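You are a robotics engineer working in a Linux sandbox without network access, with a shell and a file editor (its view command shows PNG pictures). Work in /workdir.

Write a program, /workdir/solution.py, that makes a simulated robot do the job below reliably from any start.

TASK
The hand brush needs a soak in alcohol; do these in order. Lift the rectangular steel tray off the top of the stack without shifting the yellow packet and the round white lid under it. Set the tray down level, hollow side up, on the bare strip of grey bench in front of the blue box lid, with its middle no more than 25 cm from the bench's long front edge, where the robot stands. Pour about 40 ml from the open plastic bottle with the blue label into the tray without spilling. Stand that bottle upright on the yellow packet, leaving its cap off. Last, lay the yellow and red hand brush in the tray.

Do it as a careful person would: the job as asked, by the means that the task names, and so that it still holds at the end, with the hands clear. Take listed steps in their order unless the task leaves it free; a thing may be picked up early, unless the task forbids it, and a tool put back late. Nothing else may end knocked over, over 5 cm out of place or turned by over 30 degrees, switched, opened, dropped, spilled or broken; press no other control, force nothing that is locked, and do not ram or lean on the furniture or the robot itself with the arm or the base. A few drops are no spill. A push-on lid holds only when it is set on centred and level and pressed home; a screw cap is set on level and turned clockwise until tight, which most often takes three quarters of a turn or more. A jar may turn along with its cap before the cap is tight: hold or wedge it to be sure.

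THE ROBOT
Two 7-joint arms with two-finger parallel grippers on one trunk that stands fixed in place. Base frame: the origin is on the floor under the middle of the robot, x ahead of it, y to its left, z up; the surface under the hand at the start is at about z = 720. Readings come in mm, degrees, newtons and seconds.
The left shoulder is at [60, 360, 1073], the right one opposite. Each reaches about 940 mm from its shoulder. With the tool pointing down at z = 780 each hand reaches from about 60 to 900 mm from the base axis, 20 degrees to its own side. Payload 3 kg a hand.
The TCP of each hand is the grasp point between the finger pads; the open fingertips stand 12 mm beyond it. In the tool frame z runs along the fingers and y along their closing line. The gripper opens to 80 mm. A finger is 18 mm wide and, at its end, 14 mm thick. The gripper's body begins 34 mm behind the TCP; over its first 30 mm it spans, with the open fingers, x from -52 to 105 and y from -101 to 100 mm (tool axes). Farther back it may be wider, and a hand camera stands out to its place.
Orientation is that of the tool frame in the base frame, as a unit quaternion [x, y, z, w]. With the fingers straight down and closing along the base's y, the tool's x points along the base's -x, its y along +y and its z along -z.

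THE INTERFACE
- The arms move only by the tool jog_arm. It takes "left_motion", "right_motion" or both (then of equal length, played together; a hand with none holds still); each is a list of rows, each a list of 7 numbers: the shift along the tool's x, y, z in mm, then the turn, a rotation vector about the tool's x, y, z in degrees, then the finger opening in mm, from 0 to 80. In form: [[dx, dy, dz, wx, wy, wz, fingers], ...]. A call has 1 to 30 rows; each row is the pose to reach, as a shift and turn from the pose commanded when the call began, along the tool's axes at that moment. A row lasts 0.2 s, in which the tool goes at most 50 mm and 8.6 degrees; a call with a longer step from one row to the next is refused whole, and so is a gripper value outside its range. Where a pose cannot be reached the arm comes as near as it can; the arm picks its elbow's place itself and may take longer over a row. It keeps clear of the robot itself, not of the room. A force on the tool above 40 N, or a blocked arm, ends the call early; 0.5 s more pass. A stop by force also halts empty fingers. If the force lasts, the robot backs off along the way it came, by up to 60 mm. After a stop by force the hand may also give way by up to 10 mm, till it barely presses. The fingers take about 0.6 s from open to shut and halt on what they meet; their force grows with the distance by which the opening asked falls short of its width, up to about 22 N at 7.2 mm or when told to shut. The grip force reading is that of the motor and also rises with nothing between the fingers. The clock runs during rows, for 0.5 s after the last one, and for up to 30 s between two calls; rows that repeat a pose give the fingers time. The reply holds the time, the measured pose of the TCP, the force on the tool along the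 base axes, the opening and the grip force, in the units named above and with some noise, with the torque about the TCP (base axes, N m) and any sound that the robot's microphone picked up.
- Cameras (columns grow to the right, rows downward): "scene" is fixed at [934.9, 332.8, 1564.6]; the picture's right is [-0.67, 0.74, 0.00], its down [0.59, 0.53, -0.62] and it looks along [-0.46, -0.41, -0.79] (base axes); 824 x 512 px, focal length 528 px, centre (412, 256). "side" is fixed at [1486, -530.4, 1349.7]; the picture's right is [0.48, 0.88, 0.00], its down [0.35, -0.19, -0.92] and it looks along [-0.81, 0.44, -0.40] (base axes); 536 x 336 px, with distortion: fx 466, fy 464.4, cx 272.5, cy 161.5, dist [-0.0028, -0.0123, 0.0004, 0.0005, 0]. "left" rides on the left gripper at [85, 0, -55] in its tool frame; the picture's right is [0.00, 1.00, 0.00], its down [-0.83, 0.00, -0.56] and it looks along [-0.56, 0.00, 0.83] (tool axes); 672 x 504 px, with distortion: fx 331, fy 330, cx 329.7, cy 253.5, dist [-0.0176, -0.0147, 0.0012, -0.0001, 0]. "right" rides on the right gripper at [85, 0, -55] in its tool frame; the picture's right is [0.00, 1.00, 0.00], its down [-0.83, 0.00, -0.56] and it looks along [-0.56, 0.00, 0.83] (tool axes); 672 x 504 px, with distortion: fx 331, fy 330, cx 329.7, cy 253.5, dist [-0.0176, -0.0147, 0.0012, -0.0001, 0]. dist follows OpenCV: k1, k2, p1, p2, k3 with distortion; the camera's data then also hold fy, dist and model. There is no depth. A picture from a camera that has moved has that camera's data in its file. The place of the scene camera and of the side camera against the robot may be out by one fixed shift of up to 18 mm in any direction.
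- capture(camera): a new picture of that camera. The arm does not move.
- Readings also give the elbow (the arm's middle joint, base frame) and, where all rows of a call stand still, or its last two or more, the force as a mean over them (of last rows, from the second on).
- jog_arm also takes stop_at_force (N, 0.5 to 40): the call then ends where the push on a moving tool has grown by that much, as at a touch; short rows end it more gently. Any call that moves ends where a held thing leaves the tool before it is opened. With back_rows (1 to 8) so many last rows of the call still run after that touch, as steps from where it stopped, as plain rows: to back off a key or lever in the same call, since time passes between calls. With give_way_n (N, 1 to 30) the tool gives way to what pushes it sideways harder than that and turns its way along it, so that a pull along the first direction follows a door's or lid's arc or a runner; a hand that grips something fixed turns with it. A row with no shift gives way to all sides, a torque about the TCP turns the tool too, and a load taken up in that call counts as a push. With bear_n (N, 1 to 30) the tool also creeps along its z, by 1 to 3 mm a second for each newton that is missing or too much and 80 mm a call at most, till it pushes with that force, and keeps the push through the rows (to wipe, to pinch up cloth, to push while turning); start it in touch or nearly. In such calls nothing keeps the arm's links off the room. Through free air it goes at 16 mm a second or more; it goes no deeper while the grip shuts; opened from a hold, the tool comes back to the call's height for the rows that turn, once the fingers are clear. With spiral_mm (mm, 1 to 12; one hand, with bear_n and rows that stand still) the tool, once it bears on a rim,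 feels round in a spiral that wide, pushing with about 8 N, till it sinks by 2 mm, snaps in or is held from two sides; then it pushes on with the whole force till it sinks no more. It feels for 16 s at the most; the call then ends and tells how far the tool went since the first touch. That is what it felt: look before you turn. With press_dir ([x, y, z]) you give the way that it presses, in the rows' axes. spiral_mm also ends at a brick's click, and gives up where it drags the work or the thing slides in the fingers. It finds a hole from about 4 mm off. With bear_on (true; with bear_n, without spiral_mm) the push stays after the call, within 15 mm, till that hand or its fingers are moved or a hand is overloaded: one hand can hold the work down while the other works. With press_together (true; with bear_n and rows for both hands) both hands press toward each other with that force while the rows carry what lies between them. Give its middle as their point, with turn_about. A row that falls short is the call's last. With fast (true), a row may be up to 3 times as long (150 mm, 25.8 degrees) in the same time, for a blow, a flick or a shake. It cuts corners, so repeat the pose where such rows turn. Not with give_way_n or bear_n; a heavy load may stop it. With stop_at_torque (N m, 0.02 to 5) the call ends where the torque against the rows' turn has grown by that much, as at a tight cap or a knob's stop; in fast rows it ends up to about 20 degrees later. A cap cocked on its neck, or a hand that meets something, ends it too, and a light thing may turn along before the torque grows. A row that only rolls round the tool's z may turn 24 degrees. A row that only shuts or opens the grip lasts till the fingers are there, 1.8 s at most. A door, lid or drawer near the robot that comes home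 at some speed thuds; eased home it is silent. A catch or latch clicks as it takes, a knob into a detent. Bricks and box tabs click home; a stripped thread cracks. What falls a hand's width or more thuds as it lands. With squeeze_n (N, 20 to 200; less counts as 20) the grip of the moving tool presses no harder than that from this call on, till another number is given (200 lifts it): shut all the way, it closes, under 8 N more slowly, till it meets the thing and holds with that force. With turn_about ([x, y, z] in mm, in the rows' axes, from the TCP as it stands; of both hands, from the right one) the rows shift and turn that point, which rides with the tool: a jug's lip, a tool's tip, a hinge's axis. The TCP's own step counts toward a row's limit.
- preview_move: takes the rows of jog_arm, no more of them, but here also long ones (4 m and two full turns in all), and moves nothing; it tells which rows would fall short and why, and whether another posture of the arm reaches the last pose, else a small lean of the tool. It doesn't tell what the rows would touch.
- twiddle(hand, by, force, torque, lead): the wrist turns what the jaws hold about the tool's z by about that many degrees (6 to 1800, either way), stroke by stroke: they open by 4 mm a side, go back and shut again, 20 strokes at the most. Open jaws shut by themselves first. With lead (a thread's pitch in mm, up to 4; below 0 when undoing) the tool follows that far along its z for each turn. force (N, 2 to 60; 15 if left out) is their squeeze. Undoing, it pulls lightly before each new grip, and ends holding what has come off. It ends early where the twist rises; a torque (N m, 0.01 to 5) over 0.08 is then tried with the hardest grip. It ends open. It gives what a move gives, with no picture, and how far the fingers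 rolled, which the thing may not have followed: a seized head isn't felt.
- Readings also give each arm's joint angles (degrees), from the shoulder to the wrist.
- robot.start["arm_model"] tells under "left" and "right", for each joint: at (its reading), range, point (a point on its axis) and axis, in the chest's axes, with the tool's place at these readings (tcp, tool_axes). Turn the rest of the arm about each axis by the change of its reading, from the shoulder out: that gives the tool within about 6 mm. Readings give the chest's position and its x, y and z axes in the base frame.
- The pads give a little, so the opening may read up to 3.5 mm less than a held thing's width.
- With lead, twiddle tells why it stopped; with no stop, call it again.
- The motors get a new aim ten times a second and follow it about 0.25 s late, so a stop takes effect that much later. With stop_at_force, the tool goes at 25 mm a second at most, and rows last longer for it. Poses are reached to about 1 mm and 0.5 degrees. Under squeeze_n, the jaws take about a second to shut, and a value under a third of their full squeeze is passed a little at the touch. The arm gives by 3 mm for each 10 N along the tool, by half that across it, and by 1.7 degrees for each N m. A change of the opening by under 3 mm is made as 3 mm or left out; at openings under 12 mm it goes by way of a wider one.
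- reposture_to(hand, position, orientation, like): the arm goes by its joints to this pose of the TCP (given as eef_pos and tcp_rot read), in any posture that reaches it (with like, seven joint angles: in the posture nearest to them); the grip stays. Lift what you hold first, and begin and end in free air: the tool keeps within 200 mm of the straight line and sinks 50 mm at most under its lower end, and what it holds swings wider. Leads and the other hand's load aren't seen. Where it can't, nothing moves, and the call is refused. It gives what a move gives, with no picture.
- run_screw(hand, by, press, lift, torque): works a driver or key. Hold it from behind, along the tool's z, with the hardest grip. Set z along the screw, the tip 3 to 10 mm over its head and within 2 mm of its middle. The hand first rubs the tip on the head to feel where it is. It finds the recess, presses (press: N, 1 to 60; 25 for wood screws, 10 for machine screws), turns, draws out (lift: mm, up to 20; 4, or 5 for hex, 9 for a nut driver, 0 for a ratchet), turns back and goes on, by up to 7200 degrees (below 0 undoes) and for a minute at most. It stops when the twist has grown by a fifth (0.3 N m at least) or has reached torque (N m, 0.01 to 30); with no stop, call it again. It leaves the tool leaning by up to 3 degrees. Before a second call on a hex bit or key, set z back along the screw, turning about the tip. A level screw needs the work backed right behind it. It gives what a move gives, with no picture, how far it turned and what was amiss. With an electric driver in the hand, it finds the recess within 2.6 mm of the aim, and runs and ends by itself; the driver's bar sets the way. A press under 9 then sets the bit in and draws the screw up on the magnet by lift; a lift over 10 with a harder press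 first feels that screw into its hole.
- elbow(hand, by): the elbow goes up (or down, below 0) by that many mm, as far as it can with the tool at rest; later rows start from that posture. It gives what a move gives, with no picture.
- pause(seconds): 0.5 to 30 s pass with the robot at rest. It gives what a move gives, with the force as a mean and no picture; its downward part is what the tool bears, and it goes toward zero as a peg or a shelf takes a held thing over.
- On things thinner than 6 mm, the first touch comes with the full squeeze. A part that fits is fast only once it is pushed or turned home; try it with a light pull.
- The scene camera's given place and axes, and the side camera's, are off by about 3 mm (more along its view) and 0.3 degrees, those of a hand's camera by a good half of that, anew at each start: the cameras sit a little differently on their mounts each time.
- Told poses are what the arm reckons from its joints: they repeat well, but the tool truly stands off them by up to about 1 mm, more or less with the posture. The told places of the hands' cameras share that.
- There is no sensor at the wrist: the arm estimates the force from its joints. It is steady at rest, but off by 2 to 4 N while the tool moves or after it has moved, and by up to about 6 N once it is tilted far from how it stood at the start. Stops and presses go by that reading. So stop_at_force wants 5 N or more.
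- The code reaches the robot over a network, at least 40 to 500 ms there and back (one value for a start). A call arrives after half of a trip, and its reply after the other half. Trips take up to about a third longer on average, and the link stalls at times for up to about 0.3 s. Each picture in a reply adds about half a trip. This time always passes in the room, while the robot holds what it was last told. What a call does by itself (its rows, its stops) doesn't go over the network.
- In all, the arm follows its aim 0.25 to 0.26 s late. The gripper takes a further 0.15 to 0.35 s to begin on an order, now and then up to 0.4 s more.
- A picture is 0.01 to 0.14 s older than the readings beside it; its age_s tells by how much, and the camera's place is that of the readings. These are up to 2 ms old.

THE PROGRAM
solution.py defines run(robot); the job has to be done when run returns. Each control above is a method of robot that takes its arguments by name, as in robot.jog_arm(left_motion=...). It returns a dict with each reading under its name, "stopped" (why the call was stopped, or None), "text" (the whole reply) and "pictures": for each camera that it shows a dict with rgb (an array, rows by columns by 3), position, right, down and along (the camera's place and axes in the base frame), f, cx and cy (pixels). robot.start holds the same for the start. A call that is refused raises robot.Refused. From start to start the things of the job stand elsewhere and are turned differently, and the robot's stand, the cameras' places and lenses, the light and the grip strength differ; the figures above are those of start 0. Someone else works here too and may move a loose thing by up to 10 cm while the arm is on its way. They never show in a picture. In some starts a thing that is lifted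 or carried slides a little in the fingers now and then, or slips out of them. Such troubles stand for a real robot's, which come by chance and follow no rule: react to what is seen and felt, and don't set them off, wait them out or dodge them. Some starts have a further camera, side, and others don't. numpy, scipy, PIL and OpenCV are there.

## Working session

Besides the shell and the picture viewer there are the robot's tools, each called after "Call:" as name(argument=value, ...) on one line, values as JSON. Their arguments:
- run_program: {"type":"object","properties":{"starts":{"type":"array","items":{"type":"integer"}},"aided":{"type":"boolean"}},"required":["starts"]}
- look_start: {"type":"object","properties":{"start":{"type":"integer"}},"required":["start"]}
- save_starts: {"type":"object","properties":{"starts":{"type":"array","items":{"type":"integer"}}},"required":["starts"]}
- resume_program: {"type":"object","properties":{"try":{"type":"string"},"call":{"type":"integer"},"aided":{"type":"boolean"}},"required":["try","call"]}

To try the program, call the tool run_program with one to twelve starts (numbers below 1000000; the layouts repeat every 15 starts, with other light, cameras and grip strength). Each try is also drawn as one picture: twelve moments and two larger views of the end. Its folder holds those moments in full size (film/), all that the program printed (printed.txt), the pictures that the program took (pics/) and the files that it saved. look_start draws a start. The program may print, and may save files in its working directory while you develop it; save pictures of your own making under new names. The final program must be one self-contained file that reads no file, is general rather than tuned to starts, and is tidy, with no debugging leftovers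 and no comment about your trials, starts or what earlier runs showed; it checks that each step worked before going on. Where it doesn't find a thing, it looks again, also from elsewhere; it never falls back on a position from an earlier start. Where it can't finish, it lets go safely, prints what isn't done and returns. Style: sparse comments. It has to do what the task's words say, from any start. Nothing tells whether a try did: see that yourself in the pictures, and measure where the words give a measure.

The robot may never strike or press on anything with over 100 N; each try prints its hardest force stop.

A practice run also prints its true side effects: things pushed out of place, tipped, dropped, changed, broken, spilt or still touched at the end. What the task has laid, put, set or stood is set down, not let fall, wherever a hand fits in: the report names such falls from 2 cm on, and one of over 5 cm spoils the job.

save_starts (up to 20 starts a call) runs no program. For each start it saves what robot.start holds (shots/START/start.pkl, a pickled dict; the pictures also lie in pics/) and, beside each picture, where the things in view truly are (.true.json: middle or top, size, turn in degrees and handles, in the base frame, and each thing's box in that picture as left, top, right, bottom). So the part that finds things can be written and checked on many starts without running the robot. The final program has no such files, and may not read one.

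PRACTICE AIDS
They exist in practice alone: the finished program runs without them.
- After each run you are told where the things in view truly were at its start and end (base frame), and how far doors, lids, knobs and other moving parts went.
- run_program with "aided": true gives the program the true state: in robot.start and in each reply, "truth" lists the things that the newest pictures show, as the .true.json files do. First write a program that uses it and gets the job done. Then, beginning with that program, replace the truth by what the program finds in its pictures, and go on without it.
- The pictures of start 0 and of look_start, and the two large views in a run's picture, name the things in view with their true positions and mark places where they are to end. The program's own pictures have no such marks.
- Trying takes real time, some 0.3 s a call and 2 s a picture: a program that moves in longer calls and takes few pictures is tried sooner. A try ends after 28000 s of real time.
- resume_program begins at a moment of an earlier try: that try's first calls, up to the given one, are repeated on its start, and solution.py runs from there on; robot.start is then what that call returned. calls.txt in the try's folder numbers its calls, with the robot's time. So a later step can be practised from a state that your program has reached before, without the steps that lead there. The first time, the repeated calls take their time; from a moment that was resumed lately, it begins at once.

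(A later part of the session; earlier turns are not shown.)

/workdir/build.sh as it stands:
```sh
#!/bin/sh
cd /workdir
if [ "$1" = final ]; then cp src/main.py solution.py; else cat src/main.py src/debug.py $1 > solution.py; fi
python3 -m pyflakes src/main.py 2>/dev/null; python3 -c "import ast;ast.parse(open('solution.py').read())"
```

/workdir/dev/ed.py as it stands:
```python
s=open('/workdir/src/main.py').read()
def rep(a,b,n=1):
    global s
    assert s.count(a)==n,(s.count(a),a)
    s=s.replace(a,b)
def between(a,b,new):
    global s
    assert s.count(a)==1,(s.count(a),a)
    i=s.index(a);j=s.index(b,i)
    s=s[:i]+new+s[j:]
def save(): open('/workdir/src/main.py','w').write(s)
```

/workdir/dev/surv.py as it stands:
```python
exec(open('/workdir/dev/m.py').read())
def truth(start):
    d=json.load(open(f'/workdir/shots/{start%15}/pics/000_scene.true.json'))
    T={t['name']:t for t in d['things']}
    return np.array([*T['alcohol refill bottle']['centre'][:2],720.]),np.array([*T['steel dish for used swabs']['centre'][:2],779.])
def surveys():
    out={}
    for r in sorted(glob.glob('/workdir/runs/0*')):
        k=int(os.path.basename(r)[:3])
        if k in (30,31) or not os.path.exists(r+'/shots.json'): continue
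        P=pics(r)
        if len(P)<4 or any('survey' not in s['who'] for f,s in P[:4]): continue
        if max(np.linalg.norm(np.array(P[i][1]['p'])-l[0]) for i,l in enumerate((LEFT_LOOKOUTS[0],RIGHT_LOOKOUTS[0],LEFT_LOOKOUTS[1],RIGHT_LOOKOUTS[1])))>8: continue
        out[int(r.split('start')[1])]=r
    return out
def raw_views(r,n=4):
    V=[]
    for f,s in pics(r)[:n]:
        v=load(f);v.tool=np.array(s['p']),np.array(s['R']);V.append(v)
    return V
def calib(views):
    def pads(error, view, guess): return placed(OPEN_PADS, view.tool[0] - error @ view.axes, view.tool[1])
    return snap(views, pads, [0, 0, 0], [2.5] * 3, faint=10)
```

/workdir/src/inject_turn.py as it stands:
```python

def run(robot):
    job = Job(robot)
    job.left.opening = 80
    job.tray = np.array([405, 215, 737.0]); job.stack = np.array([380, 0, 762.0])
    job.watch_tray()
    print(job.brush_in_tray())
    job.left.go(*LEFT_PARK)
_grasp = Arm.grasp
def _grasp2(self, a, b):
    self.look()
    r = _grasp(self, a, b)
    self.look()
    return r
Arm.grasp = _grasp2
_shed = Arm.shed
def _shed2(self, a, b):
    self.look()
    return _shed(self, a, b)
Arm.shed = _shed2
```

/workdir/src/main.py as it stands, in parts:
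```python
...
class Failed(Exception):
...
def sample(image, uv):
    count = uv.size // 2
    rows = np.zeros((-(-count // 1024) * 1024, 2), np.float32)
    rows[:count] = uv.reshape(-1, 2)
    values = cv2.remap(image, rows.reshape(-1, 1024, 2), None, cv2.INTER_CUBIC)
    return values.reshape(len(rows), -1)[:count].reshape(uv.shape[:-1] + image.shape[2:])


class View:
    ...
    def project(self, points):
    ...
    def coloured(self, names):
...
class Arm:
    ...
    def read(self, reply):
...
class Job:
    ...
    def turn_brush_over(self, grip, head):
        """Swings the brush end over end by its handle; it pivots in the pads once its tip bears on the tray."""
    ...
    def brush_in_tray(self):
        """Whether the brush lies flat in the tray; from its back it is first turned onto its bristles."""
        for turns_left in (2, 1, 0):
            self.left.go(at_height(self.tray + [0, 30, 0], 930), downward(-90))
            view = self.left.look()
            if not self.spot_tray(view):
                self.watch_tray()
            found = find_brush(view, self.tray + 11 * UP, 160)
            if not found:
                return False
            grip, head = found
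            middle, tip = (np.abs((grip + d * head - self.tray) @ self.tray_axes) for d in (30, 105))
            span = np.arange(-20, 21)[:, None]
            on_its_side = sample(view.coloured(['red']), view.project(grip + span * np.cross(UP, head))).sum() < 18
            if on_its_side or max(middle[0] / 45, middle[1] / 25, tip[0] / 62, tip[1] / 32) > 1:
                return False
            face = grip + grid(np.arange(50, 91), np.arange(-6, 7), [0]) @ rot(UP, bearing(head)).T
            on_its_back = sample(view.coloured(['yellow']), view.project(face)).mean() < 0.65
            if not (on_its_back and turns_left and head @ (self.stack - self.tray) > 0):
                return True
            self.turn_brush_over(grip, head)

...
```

View /workdir/v/a.png

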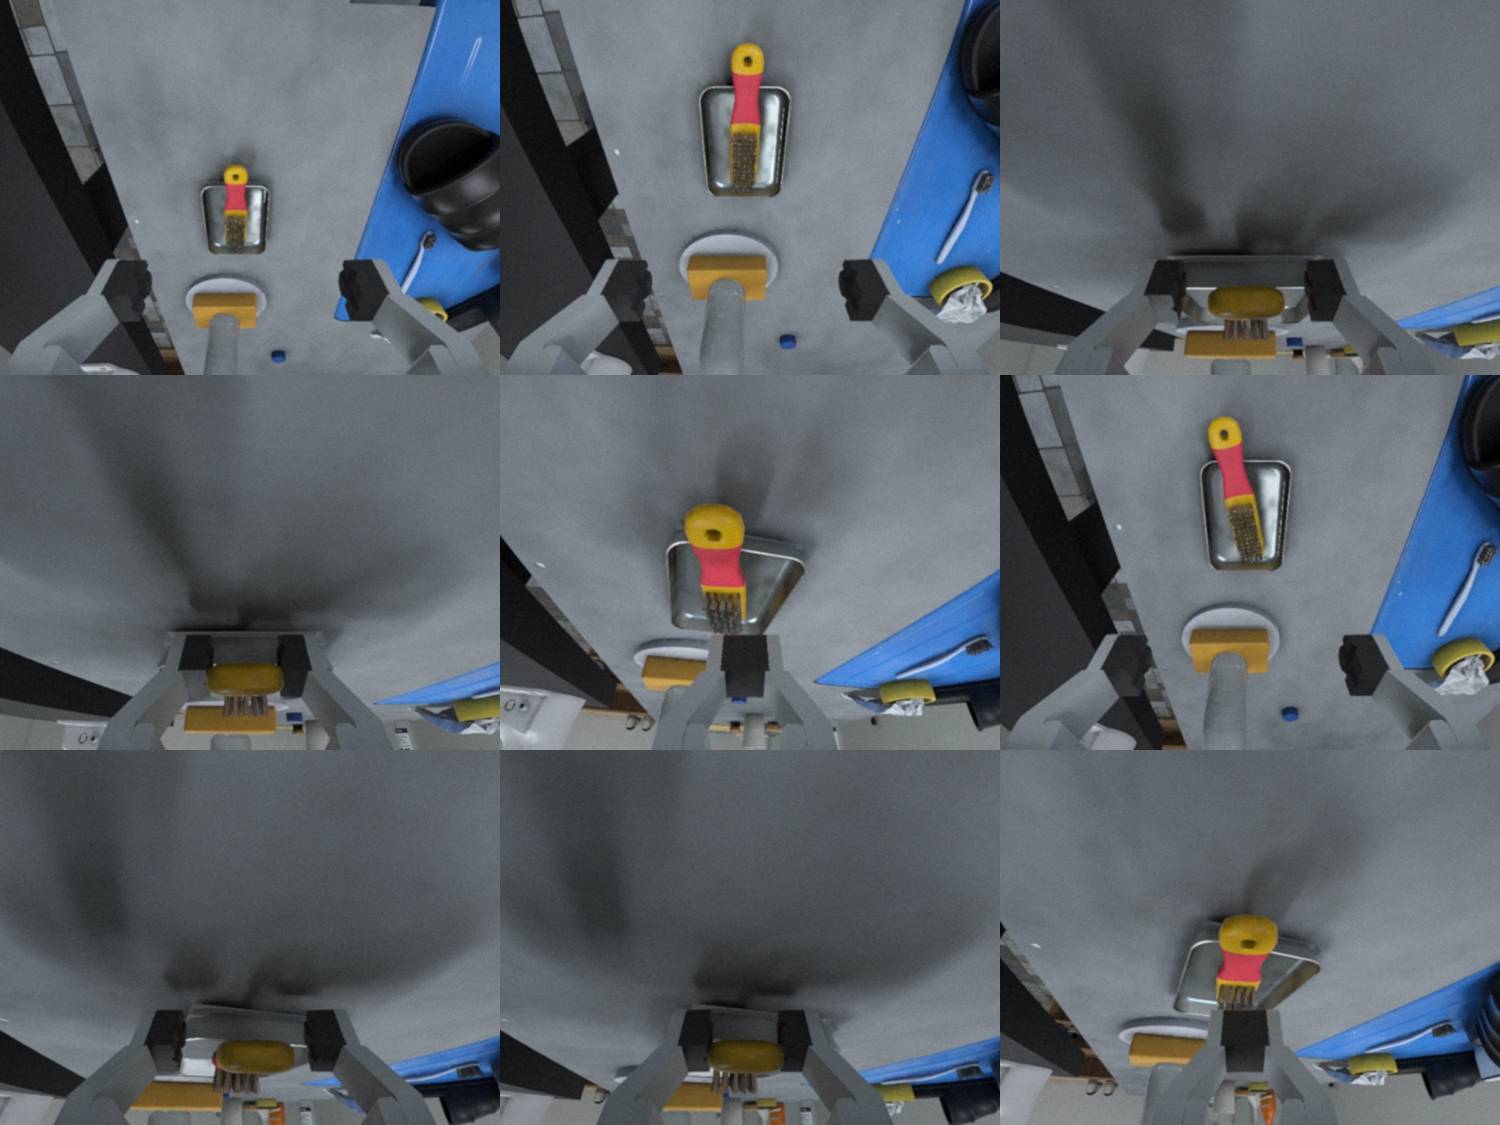

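```bash
cd /workdir; python3 - <<'E'
exec(open('/workdir/dev/ed.py').read())
rep("for turns_left in (2, 1, 0):","for turns_left in range(6, -1, -1):")
rep("""            on_its_back = sample(view.coloured(['yellow']), view.project(face)).mean() < 0.65
            if not (on_its_back and turns_left and head @ (self.stack - self.tray) > 0):
                return True
""","""            if sample(view.coloured(['yellow']), view.project(face)).mean() > 0.65:
                return True
            if not turns_left or head @ (self.stack - self.tray) < 0:
                raise Failed('the brush lies in the tray, but on its back')
""")
save()
E
./build.sh src/inject_turn.py
```

```text
(no output)
```

Call:
resume_program(try="067_start80218", call=131)

```text
start 80218: the program ran to its end; ended at 227 s after 19 calls; force stops 0; side effects: none; picture: runs/069_start80218/film.png
truly, at the start (base frame, mm): steel dish for used swabs middle [380.0, 0.0, 771.0], turned -90.0 degrees; bench front top [378.0, 170.0, 720.0], turned -90.0 degrees; alcohol refill bottle middle [346.0, -385.0, 795.0], turned -36.0 degrees; yellow taped packet middle [380.0, 0.0, 747.0], turned -90.0 degrees; yellow hand brush middle [820.0, 62.0, 732.0], turned -73.0 degrees; black right sandal middle [716.0, 259.0, 760.0], turned 136.0 degrees; pale blue toothbrush middle [715.0, 91.0, 727.0], turned 95.0 degrees; blue screw cap middle [500.0, -250.0, 728.0], turned -90.0 degrees; steel pump dish middle [930.0, 242.0, 815.0], slid to -0.0 (shut 0.0, open 6.0); white pail lid middle [380.0, 0.0, 726.0], turned -90.0 degrees; yellow tape roll middle [780.0, -48.0, 735.0], turned -50.0 degrees; steel pump collar middle [930.0, 242.0, 768.0], turned -81.0 degrees; white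 wipe middle [775.0, -91.0, 750.0], its own corners [[769.0, -13.0, 747.0], [708.0, -155.0, 721.0], [822.0, -179.0, 720.0], [794.0, -19.0, 744.0]], 58% lying open
truly, at the end (base frame, mm): steel dish for used swabs middle [405.0, 212.0, 729.0], turned -90.0 degrees; bench front top [378.0, 170.0, 720.0], turned -90.0 degrees; alcohol refill bottle middle [379.0, -3.0, 837.0], turned -22.0 degrees; yellow taped packet middle [380.0, 0.0, 747.0], turned -90.0 degrees; yellow hand brush middle [404.0, 233.0, 738.0], turned -90.0 degrees; blue screw cap middle [500.0, -250.0, 728.0], turned -90.0 degrees; cream brush cup middle [610.0, -570.0, 768.0], turned -90.0 degrees; black right sandal middle [716.0, 260.0, 760.0], turned 136.0 degrees
truly, parts that move: steel pump dish slides from 0 (shut) to 6 (open) mm: -0 at the start, -0 to -0 on the way, -0 at the end
True
```

```bash
cd /workdir; cat runs/069_start80218/dbg.txt; grep -l "turn_brush_over" runs/*/dbg.txt | while read f; do echo $f $(grep -c "turn_brush_over.*left the tool" $f) $(grep "turn_brush_over" $f | grep -c "w=49\|w=50") $(grep "brush_in_tray" $f | tail -1); done
```

```text
184 l __init__ [405, 241, 930] q=[12, -18, 8, 161, 4, 36, -74] w=80.0 
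184 r __init__ [421, -379, 1001] q=[-26, 4, -4, 138, 48, 100, 29] w=79.6 
185 l go [419, 366, 945] q=[3, -21, -4, 162, -2, 39, -90] w=80.0 
    pic 1 left
  > find_tray ([405.88, 209.82, 735.47], R[-90.1, -0.2, -0.3])
  > watch_tray 5.26
    fits [0.61, 0.6, 0.33, 0.31, 0.25]
187 l go [407, 240, 929] q=[12, -17, 8, 161, 3, 36, -73] w=80.0 
    pic 2 left
  > find_tray ([404.9, 210.83, 735.84], R[-90.2, -0.8, 0.6])
  > find_brush ([406.32, 265.96, 746.84], [-0.02, -1.0, -0.0])
    fits [0.69, 0.69, 0.35, 0.35, 0.18]
192 l turn_brush_over [406, 296, 745] q=[15, 21, -2, 152, 82, 21, -159] w=49.9 
    pic 3 left
194 l set_fingers [406, 296, 745] q=[15, 21, -2, 152, 82, 21, -159] w=26.6 
    pic 4 left
201 l turn_brush_over [406, 233, 884] q=[7, 8, -9, 147, 56, 72, 2] w=26.6 
203 l turn_brush_over [406, 234, 885] q=[-3, 22, -10, 148, 78, 96, 9] w=26.6 
210 l turn_brush_over [405, 304, 782] q=[10, 19, -15, 151, 76, 54, 13] w=26.6 
213 l turn_brush_over [404, 293, 747] q=[18, 22, -11, 151, 85, 34, 16] w=26.6 
215 l set_fingers [404, 293, 747] q=[18, 22, -11, 151, 85, 34, 16] w=49.5 
216 l withdraw [404, 312, 781] q=[17, 14, -14, 155, 75, 35, 22] w=49.5 
218 l withdraw [428, 313, 900] q=[15, -9, -17, 158, 45, 41, 52] w=49.5 
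221 l go [429, 312, 931] q=[18, -17, -12, 160, -6, 36, 11] w=79.5 
224 l go [405, 241, 930] q=[36, -18, -19, 162, -10, 36, -64] w=79.5 
    pic 5 left
  > find_tray ([405.23, 211.08, 736.4], R[-90.1, -0.7, 0.1])
  > find_brush ([403.93, 263.88, 747.4], [-0.0, -1.0, -0.0])
  > brush_in_tray True
    fits [0.67, 0.35, 0.35, 0.25, 0.19]
227 l go [481, 490, 1020] q=[24, -19, -40, 142, -15, 54, -96] w=79.5 
runs/055_start69/dbg.txt 0 1 > brush_in_tray True
runs/056_start30/dbg.txt 0 1 > brush_in_tray True
runs/057_start30/dbg.txt 0 1 > brush_in_tray True
runs/058_start30158/dbg.txt 0 1 > brush_in_tray True
runs/063_start111/dbg.txt 0 1 > brush_in_tray True
runs/068_start80218/dbg.txt 2 2 > brush_in_tray True
runs/069_start80218/dbg.txt 0 1 > brush_in_tray True
```

Call:
resume_program(try="067_start80218", call=131)

```text
start 80218: the program ran to its end; ended at 227 s after 19 calls; force stops 0; side effects: none; picture: runs/070_start80218/film.png
truly, at the start (base frame, mm): steel dish for used swabs middle [380.0, 0.0, 771.0], turned -90.0 degrees; bench front top [378.0, 170.0, 720.0], turned -90.0 degrees; alcohol refill bottle middle [346.0, -385.0, 795.0], turned -36.0 degrees; yellow taped packet middle [380.0, 0.0, 747.0], turned -90.0 degrees; yellow hand brush middle [820.0, 62.0, 732.0], turned -73.0 degrees; black right sandal middle [716.0, 259.0, 760.0], turned 136.0 degrees; pale blue toothbrush middle [715.0, 91.0, 727.0], turned 95.0 degrees; blue screw cap middle [500.0, -250.0, 728.0], turned -90.0 degrees; steel pump dish middle [930.0, 242.0, 815.0], slid to -0.0 (shut 0.0, open 6.0); white pail lid middle [380.0, 0.0, 726.0], turned -90.0 degrees; yellow tape roll middle [780.0, -48.0, 735.0], turned -50.0 degrees; steel pump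 collar middle [930.0, 242.0, 768.0], turned -81.0 degrees; white wipe middle [775.0, -91.0, 750.0], its own corners [[769.0, -13.0, 747.0], [708.0, -155.0, 721.0], [822.0, -179.0, 720.0], [794.0, -19.0, 744.0]], 58% lying open
truly, at the end (base frame, mm): steel dish for used swabs middle [405.0, 212.0, 729.0], turned -90.0 degrees; bench front top [378.0, 170.0, 720.0], turned -90.0 degrees; alcohol refill bottle middle [379.0, -3.0, 837.0], turned -22.0 degrees; yellow taped packet middle [380.0, 0.0, 747.0], turned -90.0 degrees; yellow hand brush middle [404.0, 235.0, 738.0], turned -90.0 degrees; blue screw cap middle [500.0, -250.0, 728.0], turned -90.0 degrees; cream brush cup middle [610.0, -570.0, 768.0], turned -90.0 degrees; black right sandal middle [716.0, 260.0, 760.0], turned 136.0 degrees
truly, parts that move: steel pump dish slides from 0 (shut) to 6 (open) mm: -0 at the start, -0 to -0 on the way, -0 at the end
True
```

Call:
resume_program(try="067_start80218", call=151)

```text
start 80218: the program ran to its end; ended at 248 s after 6 calls; force stops 0; side effects: hand brush was dropped, not set down; picture: runs/071_start80218/film.png
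truly, at the start (base frame, mm): steel dish for used swabs middle [380.0, 0.0, 771.0], turned -90.0 degrees; bench front top [378.0, 170.0, 720.0], turned -90.0 degrees; alcohol refill bottle middle [346.0, -385.0, 795.0], turned -36.0 degrees; yellow taped packet middle [380.0, 0.0, 747.0], turned -90.0 degrees; yellow hand brush middle [820.0, 62.0, 732.0], turned -73.0 degrees; black right sandal middle [716.0, 259.0, 760.0], turned 136.0 degrees; pale blue toothbrush middle [715.0, 91.0, 727.0], turned 95.0 degrees; blue screw cap middle [500.0, -250.0, 728.0], turned -90.0 degrees; steel pump dish middle [930.0, 242.0, 815.0], slid to -0.0 (shut 0.0, open 6.0); white pail lid middle [380.0, 0.0, 726.0], turned -90.0 degrees; yellow tape roll middle [780.0, -48.0, 735.0], turned -50.0 degrees; steel pump collar middle [930.0, 242.0, 768.0], turned -81.0 degrees; white wipe middle [775.0, -91.0, 750.0], its own corners [[769.0, -13.0, 747.0], [708.0, -155.0, 721.0], [822.0, -179.0, 720.0], [794.0, -19.0, 744.0]], 58% lying open
truly, at the end (base frame, mm): steel dish for used swabs middle [405.0, 212.0, 729.0], turned -90.0 degrees; bench front top [378.0, 170.0, 720.0], turned -90.0 degrees; alcohol refill bottle middle [379.0, -3.0, 837.0], turned -22.0 degrees; yellow taped packet middle [380.0, 0.0, 747.0], turned -90.0 degrees; yellow hand brush middle [496.0, 301.0, 735.0], turned -125.0 degrees; blue screw cap middle [500.0, -250.0, 728.0], turned -90.0 degrees; cream brush cup middle [610.0, -570.0, 768.0], turned -90.0 degrees; black right sandal middle [716.0, 260.0, 760.0], turned 136.0 degrees
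truly, parts that move: steel pump dish slides from 0 (shut) to 6 (open) mm: -0 at the start, -0 to -0 on the way, -0 at the end
False
```

Call:
resume_program(try="067_start80218", call=141)

```text
start 80218: the program ran to its end; ended at 218 s after 5 calls; force stops 0; side effects: hand brush was dropped, not set down; picture: runs/072_start80218/film.png
truly, at the start (base frame, mm): steel dish for used swabs middle [380.0, 0.0, 771.0], turned -90.0 degrees; bench front top [378.0, 170.0, 720.0], turned -90.0 degrees; alcohol refill bottle middle [346.0, -385.0, 795.0], turned -36.0 degrees; yellow taped packet middle [380.0, 0.0, 747.0], turned -90.0 degrees; yellow hand brush middle [820.0, 62.0, 732.0], turned -73.0 degrees; black right sandal middle [716.0, 259.0, 760.0], turned 136.0 degrees; pale blue toothbrush middle [715.0, 91.0, 727.0], turned 95.0 degrees; blue screw cap middle [500.0, -250.0, 728.0], turned -90.0 degrees; steel pump dish middle [930.0, 242.0, 815.0], slid to -0.0 (shut 0.0, open 6.0); white pail lid middle [380.0, 0.0, 726.0], turned -90.0 degrees; yellow tape roll middle [780.0, -48.0, 735.0], turned -50.0 degrees; steel pump collar middle [930.0, 242.0, 768.0], turned -81.0 degrees; white wipe middle [775.0, -91.0, 750.0], its own corners [[769.0, -13.0, 747.0], [708.0, -155.0, 721.0], [822.0, -179.0, 720.0], [794.0, -19.0, 744.0]], 58% lying open
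truly, at the end (base frame, mm): steel dish for used swabs middle [405.0, 212.0, 729.0], turned -90.0 degrees; bench front top [378.0, 170.0, 720.0], turned -90.0 degrees; alcohol refill bottle middle [379.0, -3.0, 837.0], turned -22.0 degrees; yellow taped packet middle [380.0, 0.0, 747.0], turned -90.0 degrees; yellow hand brush middle [496.0, 301.0, 735.0], turned -125.0 degrees; blue screw cap middle [500.0, -250.0, 728.0], turned -90.0 degrees; cream brush cup middle [610.0, -570.0, 768.0], turned -90.0 degrees; black right sandal middle [716.0, 260.0, 760.0], turned 136.0 degrees
truly, parts that move: steel pump dish slides from 0 (shut) to 6 (open) mm: -0 at the start, -0 to -0 on the way, -0 at the end
False
```

Call:
resume_program(try="068_start80218", call=161)

```text
start 80218: the program ran to its end; ended at 254 s after 6 calls; force stops 0; side effects: hand brush tipped; hand brush was dropped, not set down; picture: runs/073_start80218/film.png
truly, at the start (base frame, mm): steel dish for used swabs middle [380.0, 0.0, 771.0], turned -90.0 degrees; bench front top [378.0, 170.0, 720.0], turned -90.0 degrees; alcohol refill bottle middle [346.0, -385.0, 795.0], turned -36.0 degrees; yellow taped packet middle [380.0, 0.0, 747.0], turned -90.0 degrees; yellow hand brush middle [820.0, 62.0, 732.0], turned -73.0 degrees; black right sandal middle [716.0, 259.0, 760.0], turned 136.0 degrees; pale blue toothbrush middle [715.0, 91.0, 727.0], turned 95.0 degrees; blue screw cap middle [500.0, -250.0, 728.0], turned -90.0 degrees; steel pump dish middle [930.0, 242.0, 815.0], slid to -0.0 (shut 0.0, open 6.0); white pail lid middle [380.0, 0.0, 726.0], turned -90.0 degrees; yellow tape roll middle [780.0, -48.0, 735.0], turned -50.0 degrees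; steel pump collar middle [930.0, 242.0, 768.0], turned -81.0 degrees; white wipe middle [775.0, -91.0, 750.0], its own corners [[769.0, -13.0, 747.0], [708.0, -155.0, 721.0], [822.0, -179.0, 720.0], [794.0, -19.0, 744.0]], 58% lying open
truly, at the end (base frame, mm): steel dish for used swabs middle [404.0, 212.0, 729.0], turned -90.0 degrees; bench front top [378.0, 170.0, 720.0], turned -90.0 degrees; alcohol refill bottle middle [379.0, -4.0, 837.0], turned -23.0 degrees; yellow taped packet middle [380.0, -1.0, 747.0], turned -91.0 degrees; yellow hand brush middle [400.0, 57.0, 746.0], turned -9.0 degrees; blue screw cap middle [500.0, -250.0, 728.0], turned -90.0 degrees; cream brush cup middle [610.0, -570.0, 768.0], turned -90.0 degrees; black right sandal middle [716.0, 260.0, 760.0], turned 136.0 degrees
truly, parts that move: steel pump dish slides from 0 (shut) to 6 (open) mm: -0 at the start, -0 to -0 on the way, -0 at the end
False
```

```bash
cd /workdir; cp src/main.py src/main_v15.py; ./build.sh final; cmp src/main.py solution.py && echo final; cat dev/wallview.py | head -40; python3 dev/wallview.py runs/067_start80215
```

```text
final
exec(open('/workdir/dev/surv.py').read())
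rows=[]
for r in sys.argv[1:]:
    n=int(r.split('start')[1]);B,T=truth(n);fs=[f for f in sorted(glob.glob(r+'/pics/*_right.png')) if not os.path.basename(f).startswith('000')]
    J=[json.load(open(f[:-4]+'.json')) for f in fs]
    k=next(i for i,j in enumerate(J) if 880<j['position'][2]<960)
    A=[load(f) for f in fs[k-1:k+4]];E=[load(f) for f in fs[-3:]]
    a,fa=snap(A,standing_bottle,B,[4,4,1]);e,fe=snap(E,standing_bottle,at_height(T,762)+[0,-3,0],[4,4,1]);print(a,B,e)
    ims=[]
    for V,foot in ((A,a),(E,e)):
        for v in V:
            wall = arc(26.9 - WALL, 0, bearing(foot - v.pos) + np.arange(-85, 86.0))[:, :3]
            g = sample(v.grey, v.project(foot + wall + LEVELS[::-1, None, None] * UP))
            im=cv2.cvtColor(np.clip((g - np.median(g)) * 4 + 128, 0, 255).astype(np.uint8),cv2.COLOR_GRAY2BGR)
            for z in range(20,110,10):
                y=int((LEVELS[-1]-z)*4);cv2.line(im,(0,y),(5,y),(0,255,0),1);cv2.putText(im,str(z),(6,y+4),0,0.35,(0,255,0))
            cv2.putText(im,str(read_level([level_signs(v,foot)])),(60,14),0,0.5,(0,0,255));ims.append(im)
    rows.append(hcat(ims))
cv2.imwrite('v/a.png',vcat(rows))
[ 471.8 -380.1  721.3] [ 469. -382.  720.] [379.9  -2.  764.9]
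```

View /workdir/v/a.png

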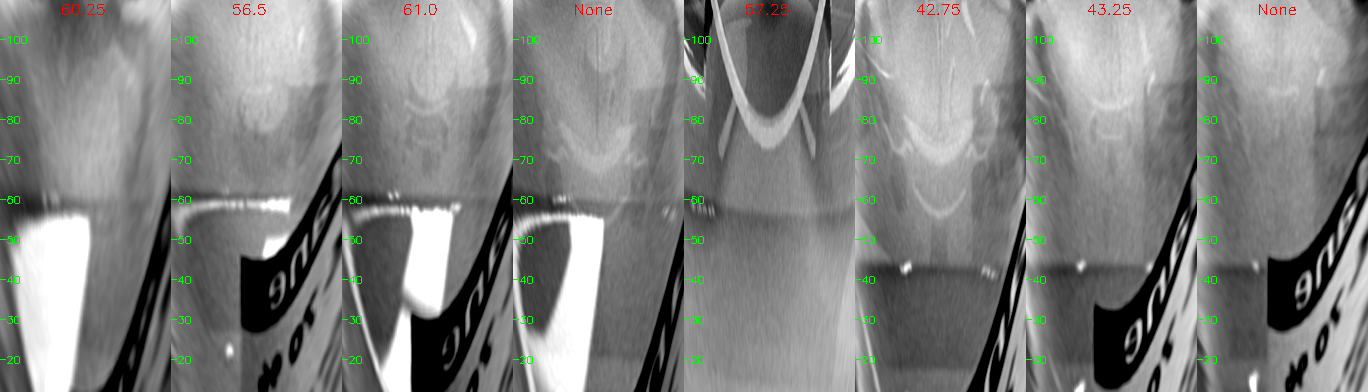

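Call:
run_program(starts=[90219,90220,90221,90222,90223,90224,90225,90226,90227,90228,90229,90230])

```text
start 90219: the program ran to its end; ended at 166 s after 105 calls; force stops 0; side effects: none; picture: runs/074_start90219/film.png
truly, at the start (base frame, mm): steel dish for used swabs middle [430.0, 50.0, 771.0], turned -90.0 degrees; bench front top [428.0, 220.0, 720.0], turned -90.0 degrees; alcohol refill bottle middle [387.0, -306.0, 795.0], turned 5.0 degrees; yellow taped packet middle [430.0, 50.0, 747.0], turned -90.0 degrees; yellow hand brush middle [870.0, 112.0, 732.0], turned -73.0 degrees; blue screw cap middle [550.0, -200.0, 728.0], turned -90.0 degrees; white pail lid middle [430.0, 50.0, 726.0], turned -90.0 degrees; black right sandal middle [766.0, 309.0, 760.0], turned 136.0 degrees; white wipe middle [825.0, -41.0, 750.0], its own corners [[820.0, 37.0, 747.0], [758.0, -105.0, 721.0], [872.0, -129.0, 720.0], [844.0, 31.0, 744.0]], 58% lying open; pale blue toothbrush middle [765.0, 141.0, 727.0], turned 95.0 degrees; yellow tape roll middle [830.0, 2.0, 735.0], turned -50.0 degrees
truly, at the end (base frame, mm): steel dish for used swabs middle [456.0, 265.0, 729.0], turned -90.0 degrees; bench front top [428.0, 220.0, 720.0], turned -90.0 degrees; alcohol refill bottle middle [429.0, 46.0, 837.0], turned 15.0 degrees; yellow taped packet middle [430.0, 50.0, 747.0], turned -90.0 degrees; yellow hand brush middle [454.0, 286.0, 738.0], turned -91.0 degrees; blue screw cap middle [550.0, -200.0, 728.0], turned -90.0 degrees; cream brush cup middle [660.0, -520.0, 768.0], turned -90.0 degrees; black right sandal middle [766.0, 309.0, 760.0], turned 136.0 degrees
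truly, parts that move: steel pump dish slides from 0 (shut) to 6 (open) mm: -0 at the start, -0 to -0 on the way, -0 at the end
Poured about 36 ml.
All steps are done.

start 90220: the program ran to its end; ended at 195 s after 139 calls; force stops 0; side effects: none; picture: runs/074_start90220/film.png
truly, at the start (base frame, mm): steel dish for used swabs middle [380.0, 0.0, 771.0], turned -90.0 degrees; bench front top [378.0, 170.0, 720.0], turned -90.0 degrees; alcohol refill bottle middle [469.0, -382.0, 795.0], turned -85.0 degrees; yellow taped packet middle [380.0, 0.0, 747.0], turned -90.0 degrees; yellow hand brush middle [820.0, 62.0, 732.0], turned -73.0 degrees; black right sandal middle [716.0, 260.0, 760.0], turned 136.0 degrees; pale blue toothbrush middle [715.0, 91.0, 727.0], turned 95.0 degrees; blue screw cap middle [500.0, -250.0, 728.0], turned -90.0 degrees; steel pump dish middle [930.0, 242.0, 815.0], slid to -0.0 (shut 0.0, open 6.0); steel pump collar middle [930.0, 242.0, 768.0], turned -81.0 degrees; white bowl middle [918.0, 130.0, 750.0], turned -90.0 degrees; glass pump bottle middle [930.0, 242.0, 760.0], turned -81.0 degrees; yellow tape roll middle [780.0, -48.0, 735.0], turned -50.0 degrees; cotton swab middle [868.0, 389.0, 747.0], turned -74.0 degrees; cotton swab middle [867.0, 384.0, 741.0], turned -66.0 degrees; cotton swab middle [865.0, 396.0, 743.0], turned -99.0 degrees
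truly, at the end (base frame, mm): steel dish for used swabs middle [406.0, 215.0, 729.0], turned -90.0 degrees; bench front top [378.0, 170.0, 720.0], turned -90.0 degrees; alcohol refill bottle middle [379.0, -4.0, 837.0], turned -50.0 degrees; yellow taped packet middle [380.0, 0.0, 747.0], turned -90.0 degrees; yellow hand brush middle [406.0, 239.0, 738.0], turned -91.0 degrees; blue screw cap middle [500.0, -250.0, 728.0], turned -90.0 degrees; cream brush cup middle [610.0, -570.0, 768.0], turned -90.0 degrees; black right sandal middle [716.0, 260.0, 760.0], turned 136.0 degrees
truly, parts that move: steel pump dish slides from 0 (shut) to 6 (open) mm: -0 at the start, -0 to -0 on the way, -0 at the end
Poured about 37 ml.
All steps are done.

start 90221: the program ran to its end; ended at 168 s after 104 calls; force stops 0; side effects: none; picture: runs/074_start90221/film.png
truly, at the start (base frame, mm): steel dish for used swabs middle [380.0, 0.0, 771.0], turned -90.0 degrees; bench front top [378.0, 170.0, 720.0], turned -90.0 degrees; alcohol refill bottle middle [287.0, -350.0, 795.0], turned 156.0 degrees; yellow taped packet middle [380.0, 0.0, 747.0], turned -90.0 degrees; yellow hand brush middle [820.0, 62.0, 732.0], turned -73.0 degrees; blue screw cap middle [500.0, -250.0, 728.0], turned -90.0 degrees; black right sandal middle [716.0, 260.0, 760.0], turned 136.0 degrees; white pail lid middle [380.0, 0.0, 726.0], turned -90.0 degrees; cream brush cup middle [610.0, -570.0, 768.0], turned -90.0 degrees; pale blue toothbrush middle [715.0, 91.0, 727.0], turned 95.0 degrees; white wipe middle [775.0, -91.0, 750.0], its own corners [[770.0, -13.0, 747.0], [708.0, -155.0, 721.0], [822.0, -179.0, 720.0], [794.0, -19.0, 744.0]], 58%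 lying open
truly, at the end (base frame, mm): steel dish for used swabs middle [406.0, 215.0, 729.0], turned -90.0 degrees; bench front top [378.0, 170.0, 720.0], turned -90.0 degrees; alcohol refill bottle middle [378.0, -4.0, 837.0], turned 160.0 degrees; yellow taped packet middle [380.0, 0.0, 747.0], turned -90.0 degrees; yellow hand brush middle [404.0, 236.0, 738.0], turned -91.0 degrees; blue screw cap middle [500.0, -250.0, 728.0], turned -90.0 degrees; cream brush cup middle [610.0, -570.0, 768.0], turned -90.0 degrees; black right sandal middle [716.0, 260.0, 760.0], turned 136.0 degrees
truly, parts that move: steel pump dish slides from 0 (shut) to 6 (open) mm: -0 at the start, -0 to -0 on the way, -0 at the end
Poured about 42 ml.
All steps are done.

start 90222: the program ran to its end; ended at 151 s after 104 calls; force stops 0; side effects: none; picture: runs/074_start90222/film.png
truly, at the start (base frame, mm): steel dish for used swabs middle [380.0, -50.0, 771.0], turned -90.0 degrees; bench front top [378.0, 120.0, 720.0], turned -90.0 degrees; alcohol refill bottle middle [348.0, -279.0, 795.0], turned 98.0 degrees; yellow taped packet middle [380.0, -50.0, 747.0], turned -90.0 degrees; yellow hand brush middle [820.0, 12.0, 732.0], turned -73.0 degrees; black right sandal middle [716.0, 210.0, 760.0], turned 136.0 degrees; blue screw cap middle [500.0, -300.0, 728.0], turned -90.0 degrees; pale blue toothbrush middle [715.0, 41.0, 727.0], turned 95.0 degrees; white pail lid middle [380.0, -50.0, 726.0], turned -90.0 degrees
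truly, at the end (base frame, mm): steel dish for used swabs middle [405.0, 164.0, 729.0], turned -90.0 degrees; bench front top [378.0, 120.0, 720.0], turned -90.0 degrees; alcohol refill bottle middle [379.0, -50.0, 837.0], turned 110.0 degrees; yellow taped packet middle [380.0, -50.0, 747.0], turned -90.0 degrees; yellow hand brush middle [405.0, 187.0, 738.0], turned -91.0 degrees; blue screw cap middle [500.0, -300.0, 728.0], turned -90.0 degrees; cream brush cup middle [610.0, -620.0, 768.0], turned -90.0 degrees; white pail lid middle [380.0, -50.0, 726.0], turned -90.0 degrees
truly, parts that move: steel pump dish slides from 0 (shut) to 6 (open) mm: -0 at the start, -0 to -0 on the way, -0 at the end
Poured about 42 ml.
All steps are done.

start 90223: the program ran to its end; ended at 167 s after 104 calls; force stops 0; side effects: none; picture: runs/074_start90223/film.png
truly, at the start (base frame, mm): steel dish for used swabs middle [380.0, 0.0, 771.0], turned -90.0 degrees; bench front top [378.0, 170.0, 720.0], turned -90.0 degrees; alcohol refill bottle middle [346.0, -385.0, 795.0], turned -36.0 degrees; yellow taped packet middle [380.0, 0.0, 747.0], turned -90.0 degrees; yellow hand brush middle [820.0, 62.0, 732.0], turned -73.0 degrees; blue screw cap middle [500.0, -250.0, 728.0], turned -90.0 degrees; pale blue toothbrush middle [715.0, 91.0, 727.0], turned 95.0 degrees; black right sandal middle [716.0, 260.0, 760.0], turned 136.0 degrees; white pail lid middle [380.0, 0.0, 726.0], turned -90.0 degrees
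truly, at the end (base frame, mm): steel dish for used swabs middle [405.0, 213.0, 729.0], turned -90.0 degrees; bench front top [378.0, 170.0, 720.0], turned -90.0 degrees; alcohol refill bottle middle [380.0, -6.0, 837.0], turned -24.0 degrees; yellow taped packet middle [380.0, 0.0, 747.0], turned -90.0 degrees; yellow hand brush middle [404.0, 235.0, 738.0], turned -90.0 degrees; blue screw cap middle [500.0, -250.0, 728.0], turned -90.0 degrees; cream brush cup middle [610.0, -570.0, 768.0], turned -90.0 degrees; black right sandal middle [716.0, 260.0, 760.0], turned 136.0 degrees
truly, parts that move: steel pump dish slides from 0 (shut) to 6 (open) mm: -0 at the start, -0 to -0 on the way, -0 at the end
Poured about 36 ml.
All steps are done.

start 90224: the program ran to its end; ended at 182 s after 120 calls; force stops 0; side effects: none; picture: runs/074_start90224/film.png
truly, at the start (base frame, mm): steel dish for used swabs middle [380.0, 50.0, 771.0], turned -90.0 degrees; bench front top [378.0, 220.0, 720.0], turned -90.0 degrees; alcohol refill bottle middle [456.0, -298.0, 795.0], turned 76.0 degrees; yellow taped packet middle [380.0, 50.0, 747.0], turned -90.0 degrees; yellow hand brush middle [820.0, 112.0, 732.0], turned -73.0 degrees; white wipe middle [775.0, -41.0, 750.0], its own corners [[770.0, 37.0, 747.0], [708.0, -105.0, 721.0], [822.0, -129.0, 720.0], [794.0, 31.0, 744.0]], 58% lying open; blue screw cap middle [500.0, -200.0, 728.0], turned -90.0 degrees; white pail lid middle [380.0, 50.0, 726.0], turned -90.0 degrees; black right sandal middle [716.0, 309.0, 760.0], turned 136.0 degrees; yellow tape roll middle [780.0, 2.0, 735.0], turned -50.0 degrees; pale blue toothbrush middle [715.0, 141.0, 727.0], turned 95.0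 degrees
truly, at the end (base frame, mm): steel dish for used swabs middle [406.0, 263.0, 729.0], turned -90.0 degrees; bench front top [378.0, 220.0, 720.0], turned -90.0 degrees; alcohol refill bottle middle [378.0, 48.0, 837.0], turned 110.0 degrees; yellow taped packet middle [380.0, 50.0, 747.0], turned -90.0 degrees; yellow hand brush middle [407.0, 287.0, 738.0], turned -90.0 degrees; blue screw cap middle [500.0, -200.0, 728.0], turned -90.0 degrees; cream brush cup middle [610.0, -520.0, 768.0], turned -90.0 degrees; black right sandal middle [716.0, 309.0, 760.0], turned 136.0 degrees
truly, parts that move: steel pump dish slides from 0 (shut) to 6 (open) mm: -0 at the start, -0 to -0 on the way, -0 at the end
Poured about 43 ml.
All steps are done.

start 90225: the program ran to its end; ended at 144 s after 105 calls; force stops 0; side effects: none; picture: runs/074_start90225/film.png
truly, at the start (base frame, mm): steel dish for used swabs middle [380.0, 0.0, 771.0], turned -90.0 degrees; bench front top [378.0, 170.0, 720.0], turned -90.0 degrees; alcohol refill bottle middle [275.0, -195.0, 795.0], turned 88.0 degrees; yellow taped packet middle [380.0, 0.0, 747.0], turned -90.0 degrees; yellow hand brush middle [820.0, 62.0, 732.0], turned -73.0 degrees; blue screw cap middle [500.0, -250.0, 728.0], turned -90.0 degrees; white wipe middle [775.0, -91.0, 750.0], its own corners [[770.0, -13.0, 747.0], [708.0, -155.0, 721.0], [822.0, -179.0, 720.0], [794.0, -19.0, 744.0]], 58% lying open; black right sandal middle [716.0, 260.0, 760.0], turned 136.0 degrees; yellow tape roll middle [780.0, -48.0, 735.0], turned -50.0 degrees; pale blue toothbrush middle [715.0, 91.0, 727.0], turned 95.0 degrees; cream brush cup middle [610.0, -570.0, 768.0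], turned -90.0 degrees; white pail lid middle [380.0, 0.0, 726.0], turned -90.0 degrees
truly, at the end (base frame, mm): steel dish for used swabs middle [404.0, 214.0, 729.0], turned -90.0 degrees; bench front top [378.0, 170.0, 720.0], turned -90.0 degrees; alcohol refill bottle middle [379.0, -5.0, 837.0], turned 85.0 degrees; yellow taped packet middle [380.0, 0.0, 747.0], turned -90.0 degrees; yellow hand brush middle [402.0, 237.0, 738.0], turned -93.0 degrees; blue screw cap middle [500.0, -250.0, 728.0], turned -90.0 degrees; cream brush cup middle [610.0, -570.0, 768.0], turned -90.0 degrees; black right sandal middle [716.0, 260.0, 760.0], turned 136.0 degrees
truly, parts that move: steel pump dish slides from 0 (shut) to 6 (open) mm: -0 at the start, -0 to -0 on the way, -0 at the end
Poured about 37 ml.
All steps are done.

start 90226: the program ran to its end; ended at 146 s after 104 calls; force stops 0; side effects: none; picture: runs/074_start90226/film.png
truly, at the start (base frame, mm): steel dish for used swabs middle [430.0, 50.0, 771.0], turned -90.0 degrees; bench front top [428.0, 220.0, 720.0], turned -90.0 degrees; alcohol refill bottle middle [386.0, -75.0, 795.0], turned -88.0 degrees; yellow taped packet middle [430.0, 50.0, 747.0], turned -90.0 degrees; yellow hand brush middle [870.0, 112.0, 732.0], turned -73.0 degrees; blue screw cap middle [550.0, -200.0, 728.0], turned -90.0 degrees; white pail lid middle [430.0, 50.0, 726.0], turned -90.0 degrees; white wipe middle [825.0, -41.0, 750.0], its own corners [[820.0, 37.0, 747.0], [758.0, -105.0, 721.0], [872.0, -129.0, 720.0], [844.0, 31.0, 744.0]], 58% lying open; cream brush cup middle [660.0, -520.0, 768.0], turned -90.0 degrees; black right sandal middle [766.0, 309.0,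 760.0], turned 136.0 degrees
truly, at the end (base frame, mm): steel dish for used swabs middle [455.0, 264.0, 729.0], turned -90.0 degrees; bench front top [428.0, 220.0, 720.0], turned -90.0 degrees; alcohol refill bottle middle [430.0, 47.0, 837.0], turned -78.0 degrees; yellow taped packet middle [430.0, 50.0, 747.0], turned -90.0 degrees; yellow hand brush middle [453.0, 287.0, 738.0], turned -91.0 degrees; blue screw cap middle [550.0, -200.0, 728.0], turned -90.0 degrees; cream brush cup middle [660.0, -520.0, 768.0], turned -90.0 degrees; black right sandal middle [766.0, 309.0, 760.0], turned 136.0 degrees
truly, parts that move: steel pump dish slides from 0 (shut) to 6 (open) mm: -0 at the start, -0 to -0 on the way, -0 at the end
Poured about 37 ml.
All steps are done.

start 90227: the program ran to its end; ended at 182 s after 132 calls; force stops 0; side effects: none; picture: runs/074_start90227/film.png
truly, at the start (base frame, mm): steel dish for used swabs middle [430.0, 50.0, 771.0], turned -90.0 degrees; bench front top [428.0, 220.0, 720.0], turned -90.0 degrees; alcohol refill bottle middle [393.0, -254.0, 795.0], turned 8.0 degrees; yellow taped packet middle [430.0, 50.0, 747.0], turned -90.0 degrees; yellow hand brush middle [870.0, 112.0, 732.0], turned -73.0 degrees; blue screw cap middle [550.0, -200.0, 728.0], turned -90.0 degrees; white pail lid middle [430.0, 50.0, 726.0], turned -90.0 degrees; white wipe middle [825.0, -41.0, 750.0], its own corners [[820.0, 37.0, 747.0], [758.0, -105.0, 721.0], [872.0, -129.0, 720.0], [844.0, 31.0, 744.0]], 58% lying open; black right sandal middle [766.0, 309.0, 760.0], turned 136.0 degrees; yellow tape roll middle [830.0, 2.0, 735.0], turned -50.0 degrees; pale blue toothbrush middle [765.0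, 141.0, 727.0], turned 95.0 degrees
truly, at the end (base frame, mm): steel dish for used swabs middle [454.0, 264.0, 729.0], turned -90.0 degrees; bench front top [428.0, 220.0, 720.0], turned -90.0 degrees; alcohol refill bottle middle [429.0, 45.0, 837.0], turned 20.0 degrees; yellow taped packet middle [430.0, 50.0, 747.0], turned -90.0 degrees; yellow hand brush middle [453.0, 288.0, 738.0], turned -89.0 degrees; blue screw cap middle [550.0, -200.0, 728.0], turned -90.0 degrees; cream brush cup middle [660.0, -520.0, 768.0], turned -90.0 degrees; black right sandal middle [766.0, 309.0, 760.0], turned 136.0 degrees
truly, parts that move: steel pump dish slides from 0 (shut) to 6 (open) mm: -0 at the start, -0 to -0 on the way, -0 at the end
Poured about 43 ml.
All steps are done.

start 90228: the program ran to its end; ended at 140 s after 106 calls; force stops 0; side effects: none; picture: runs/074_start90228/film.png
truly, at the start (base frame, mm): steel dish for used swabs middle [380.0, 0.0, 771.0], turned -90.0 degrees; bench front top [378.0, 170.0, 720.0], turned -90.0 degrees; alcohol refill bottle middle [483.0, -346.0, 795.0], turned -1.0 degrees; yellow taped packet middle [380.0, 0.0, 747.0], turned -90.0 degrees; yellow hand brush middle [820.0, 62.0, 732.0], turned -73.0 degrees; black right sandal middle [716.0, 259.0, 760.0], turned 136.0 degrees; blue screw cap middle [500.0, -250.0, 728.0], turned -90.0 degrees; pale blue toothbrush middle [715.0, 91.0, 727.0], turned 95.0 degrees; steel pump dish middle [930.0, 242.0, 815.0], slid to -0.0 (shut 0.0, open 6.0); steel pump collar middle [930.0, 242.0, 768.0], turned -81.0 degrees; cotton swab middle [868.0, 389.0, 747.0], turned -74.0 degrees; cotton swab middle [867.0, 384.0, 741.0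], turned -66.0 degrees; cotton swab middle [865.0, 395.0, 743.0], turned -99.0 degrees; cotton swab middle [870.0, 394.0, 743.0], turned -99.0 degrees; cotton swab middle [871.0, 386.0, 741.0], turned -66.0 degrees; white wipe middle [775.0, -91.0, 750.0], its own corners [[769.0, -13.0, 747.0], [708.0, -155.0, 721.0], [822.0, -179.0, 720.0], [794.0, -19.0, 744.0]], 58% lying open
truly, at the end (base frame, mm): steel dish for used swabs middle [406.0, 215.0, 729.0], turned -90.0 degrees; bench front top [378.0, 170.0, 720.0], turned -90.0 degrees; alcohol refill bottle middle [376.0, -3.0, 837.0], turned 38.0 degrees; yellow taped packet middle [380.0, 0.0, 747.0], turned -90.0 degrees; yellow hand brush middle [404.0, 236.0, 738.0], turned -91.0 degrees; blue screw cap middle [500.0, -250.0, 728.0], turned -90.0 degrees; cream brush cup middle [610.0, -570.0, 768.0], turned -90.0 degrees; black right sandal middle [716.0, 259.0, 760.0], turned 136.0 degrees
truly, parts that move: steel pump dish slides from 0 (shut) to 6 (open) mm: -0 at the start, -0 to -0 on the way, -0 at the end
Poured about 37 ml.
All steps are done.

start 90229: the program ran to its end; ended at 143 s after 105 calls; force stops 0; side effects: none; picture: runs/074_start90229/film.png
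truly, at the start (base frame, mm): steel dish for used swabs middle [380.0, 50.0, 771.0], turned -90.0 degrees; bench front top [378.0, 220.0, 720.0], turned -90.0 degrees; alcohol refill bottle middle [420.0, -232.0, 795.0], turned 78.0 degrees; yellow taped packet middle [380.0, 50.0, 747.0], turned -90.0 degrees; yellow hand brush middle [820.0, 112.0, 732.0], turned -73.0 degrees; blue screw cap middle [500.0, -200.0, 728.0], turned -90.0 degrees; black right sandal middle [716.0, 309.0, 760.0], turned 136.0 degrees; cream brush cup middle [610.0, -520.0, 768.0], turned -90.0 degrees; white wipe middle [775.0, -41.0, 750.0], its own corners [[770.0, 37.0, 747.0], [708.0, -105.0, 721.0], [822.0, -129.0, 720.0], [794.0, 31.0, 744.0]], 58% lying open; pale blue toothbrush middle [715.0, 141.0, 727.0], turned 95.0 degrees; white pail lid middle [380.0, 50.0, 726.0], turned -90.0 degrees
truly, at the end (base frame, mm): steel dish for used swabs middle [407.0, 264.0, 729.0], turned -90.0 degrees; bench front top [378.0, 220.0, 720.0], turned -90.0 degrees; alcohol refill bottle middle [376.0, 47.0, 837.0], turned 103.0 degrees; yellow taped packet middle [380.0, 50.0, 747.0], turned -90.0 degrees; yellow hand brush middle [404.0, 285.0, 738.0], turned -91.0 degrees; blue screw cap middle [500.0, -200.0, 728.0], turned -90.0 degrees; cream brush cup middle [610.0, -520.0, 768.0], turned -90.0 degrees; black right sandal middle [716.0, 309.0, 760.0], turned 136.0 degrees
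truly, parts that move: steel pump dish slides from 0 (shut) to 6 (open) mm: -0 at the start, -0 to -0 on the way, -0 at the end
Poured about 38 ml.
All steps are done.

start 90230: the program ran to its end; ended at 197 s after 104 calls; force stops 0; side effects: none; picture: runs/074_start90230/film.png
truly, at the start (base frame, mm): steel dish for used swabs middle [380.0, 0.0, 771.0], turned -90.0 degrees; bench front top [378.0, 170.0, 720.0], turned -90.0 degrees; alcohol refill bottle middle [402.0, -351.0, 795.0], turned 105.0 degrees; yellow taped packet middle [380.0, 0.0, 747.0], turned -90.0 degrees; yellow hand brush middle [820.0, 62.0, 732.0], turned -73.0 degrees; blue screw cap middle [500.0, -250.0, 728.0], turned -90.0 degrees; black right sandal middle [716.0, 259.0, 760.0], turned 136.0 degrees; white pail lid middle [380.0, 0.0, 726.0], turned -90.0 degrees; pale blue toothbrush middle [715.0, 91.0, 727.0], turned 95.0 degrees; white wipe middle [775.0, -91.0, 750.0], its own corners [[769.0, -13.0, 747.0], [708.0, -155.0, 721.0], [822.0, -179.0, 720.0], [794.0, -19.0, 744.0]], 58% lying open
truly, at the end (base frame, mm): steel dish for used swabs middle [405.0, 214.0, 729.0], turned -90.0 degrees; bench front top [378.0, 170.0, 720.0], turned -90.0 degrees; alcohol refill bottle middle [380.0, -3.0, 837.0], turned 125.0 degrees; yellow taped packet middle [380.0, 0.0, 747.0], turned -90.0 degrees; yellow hand brush middle [406.0, 237.0, 738.0], turned -91.0 degrees; blue screw cap middle [500.0, -250.0, 728.0], turned -90.0 degrees; cream brush cup middle [610.0, -570.0, 768.0], turned -90.0 degrees; black right sandal middle [716.0, 259.0, 760.0], turned 136.0 degrees
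truly, parts that move: steel pump dish slides from 0 (shut) to 6 (open) mm: -0 at the start, -0 to -0 on the way, -0 at the end
Poured about 41 ml.
All steps are done.
```

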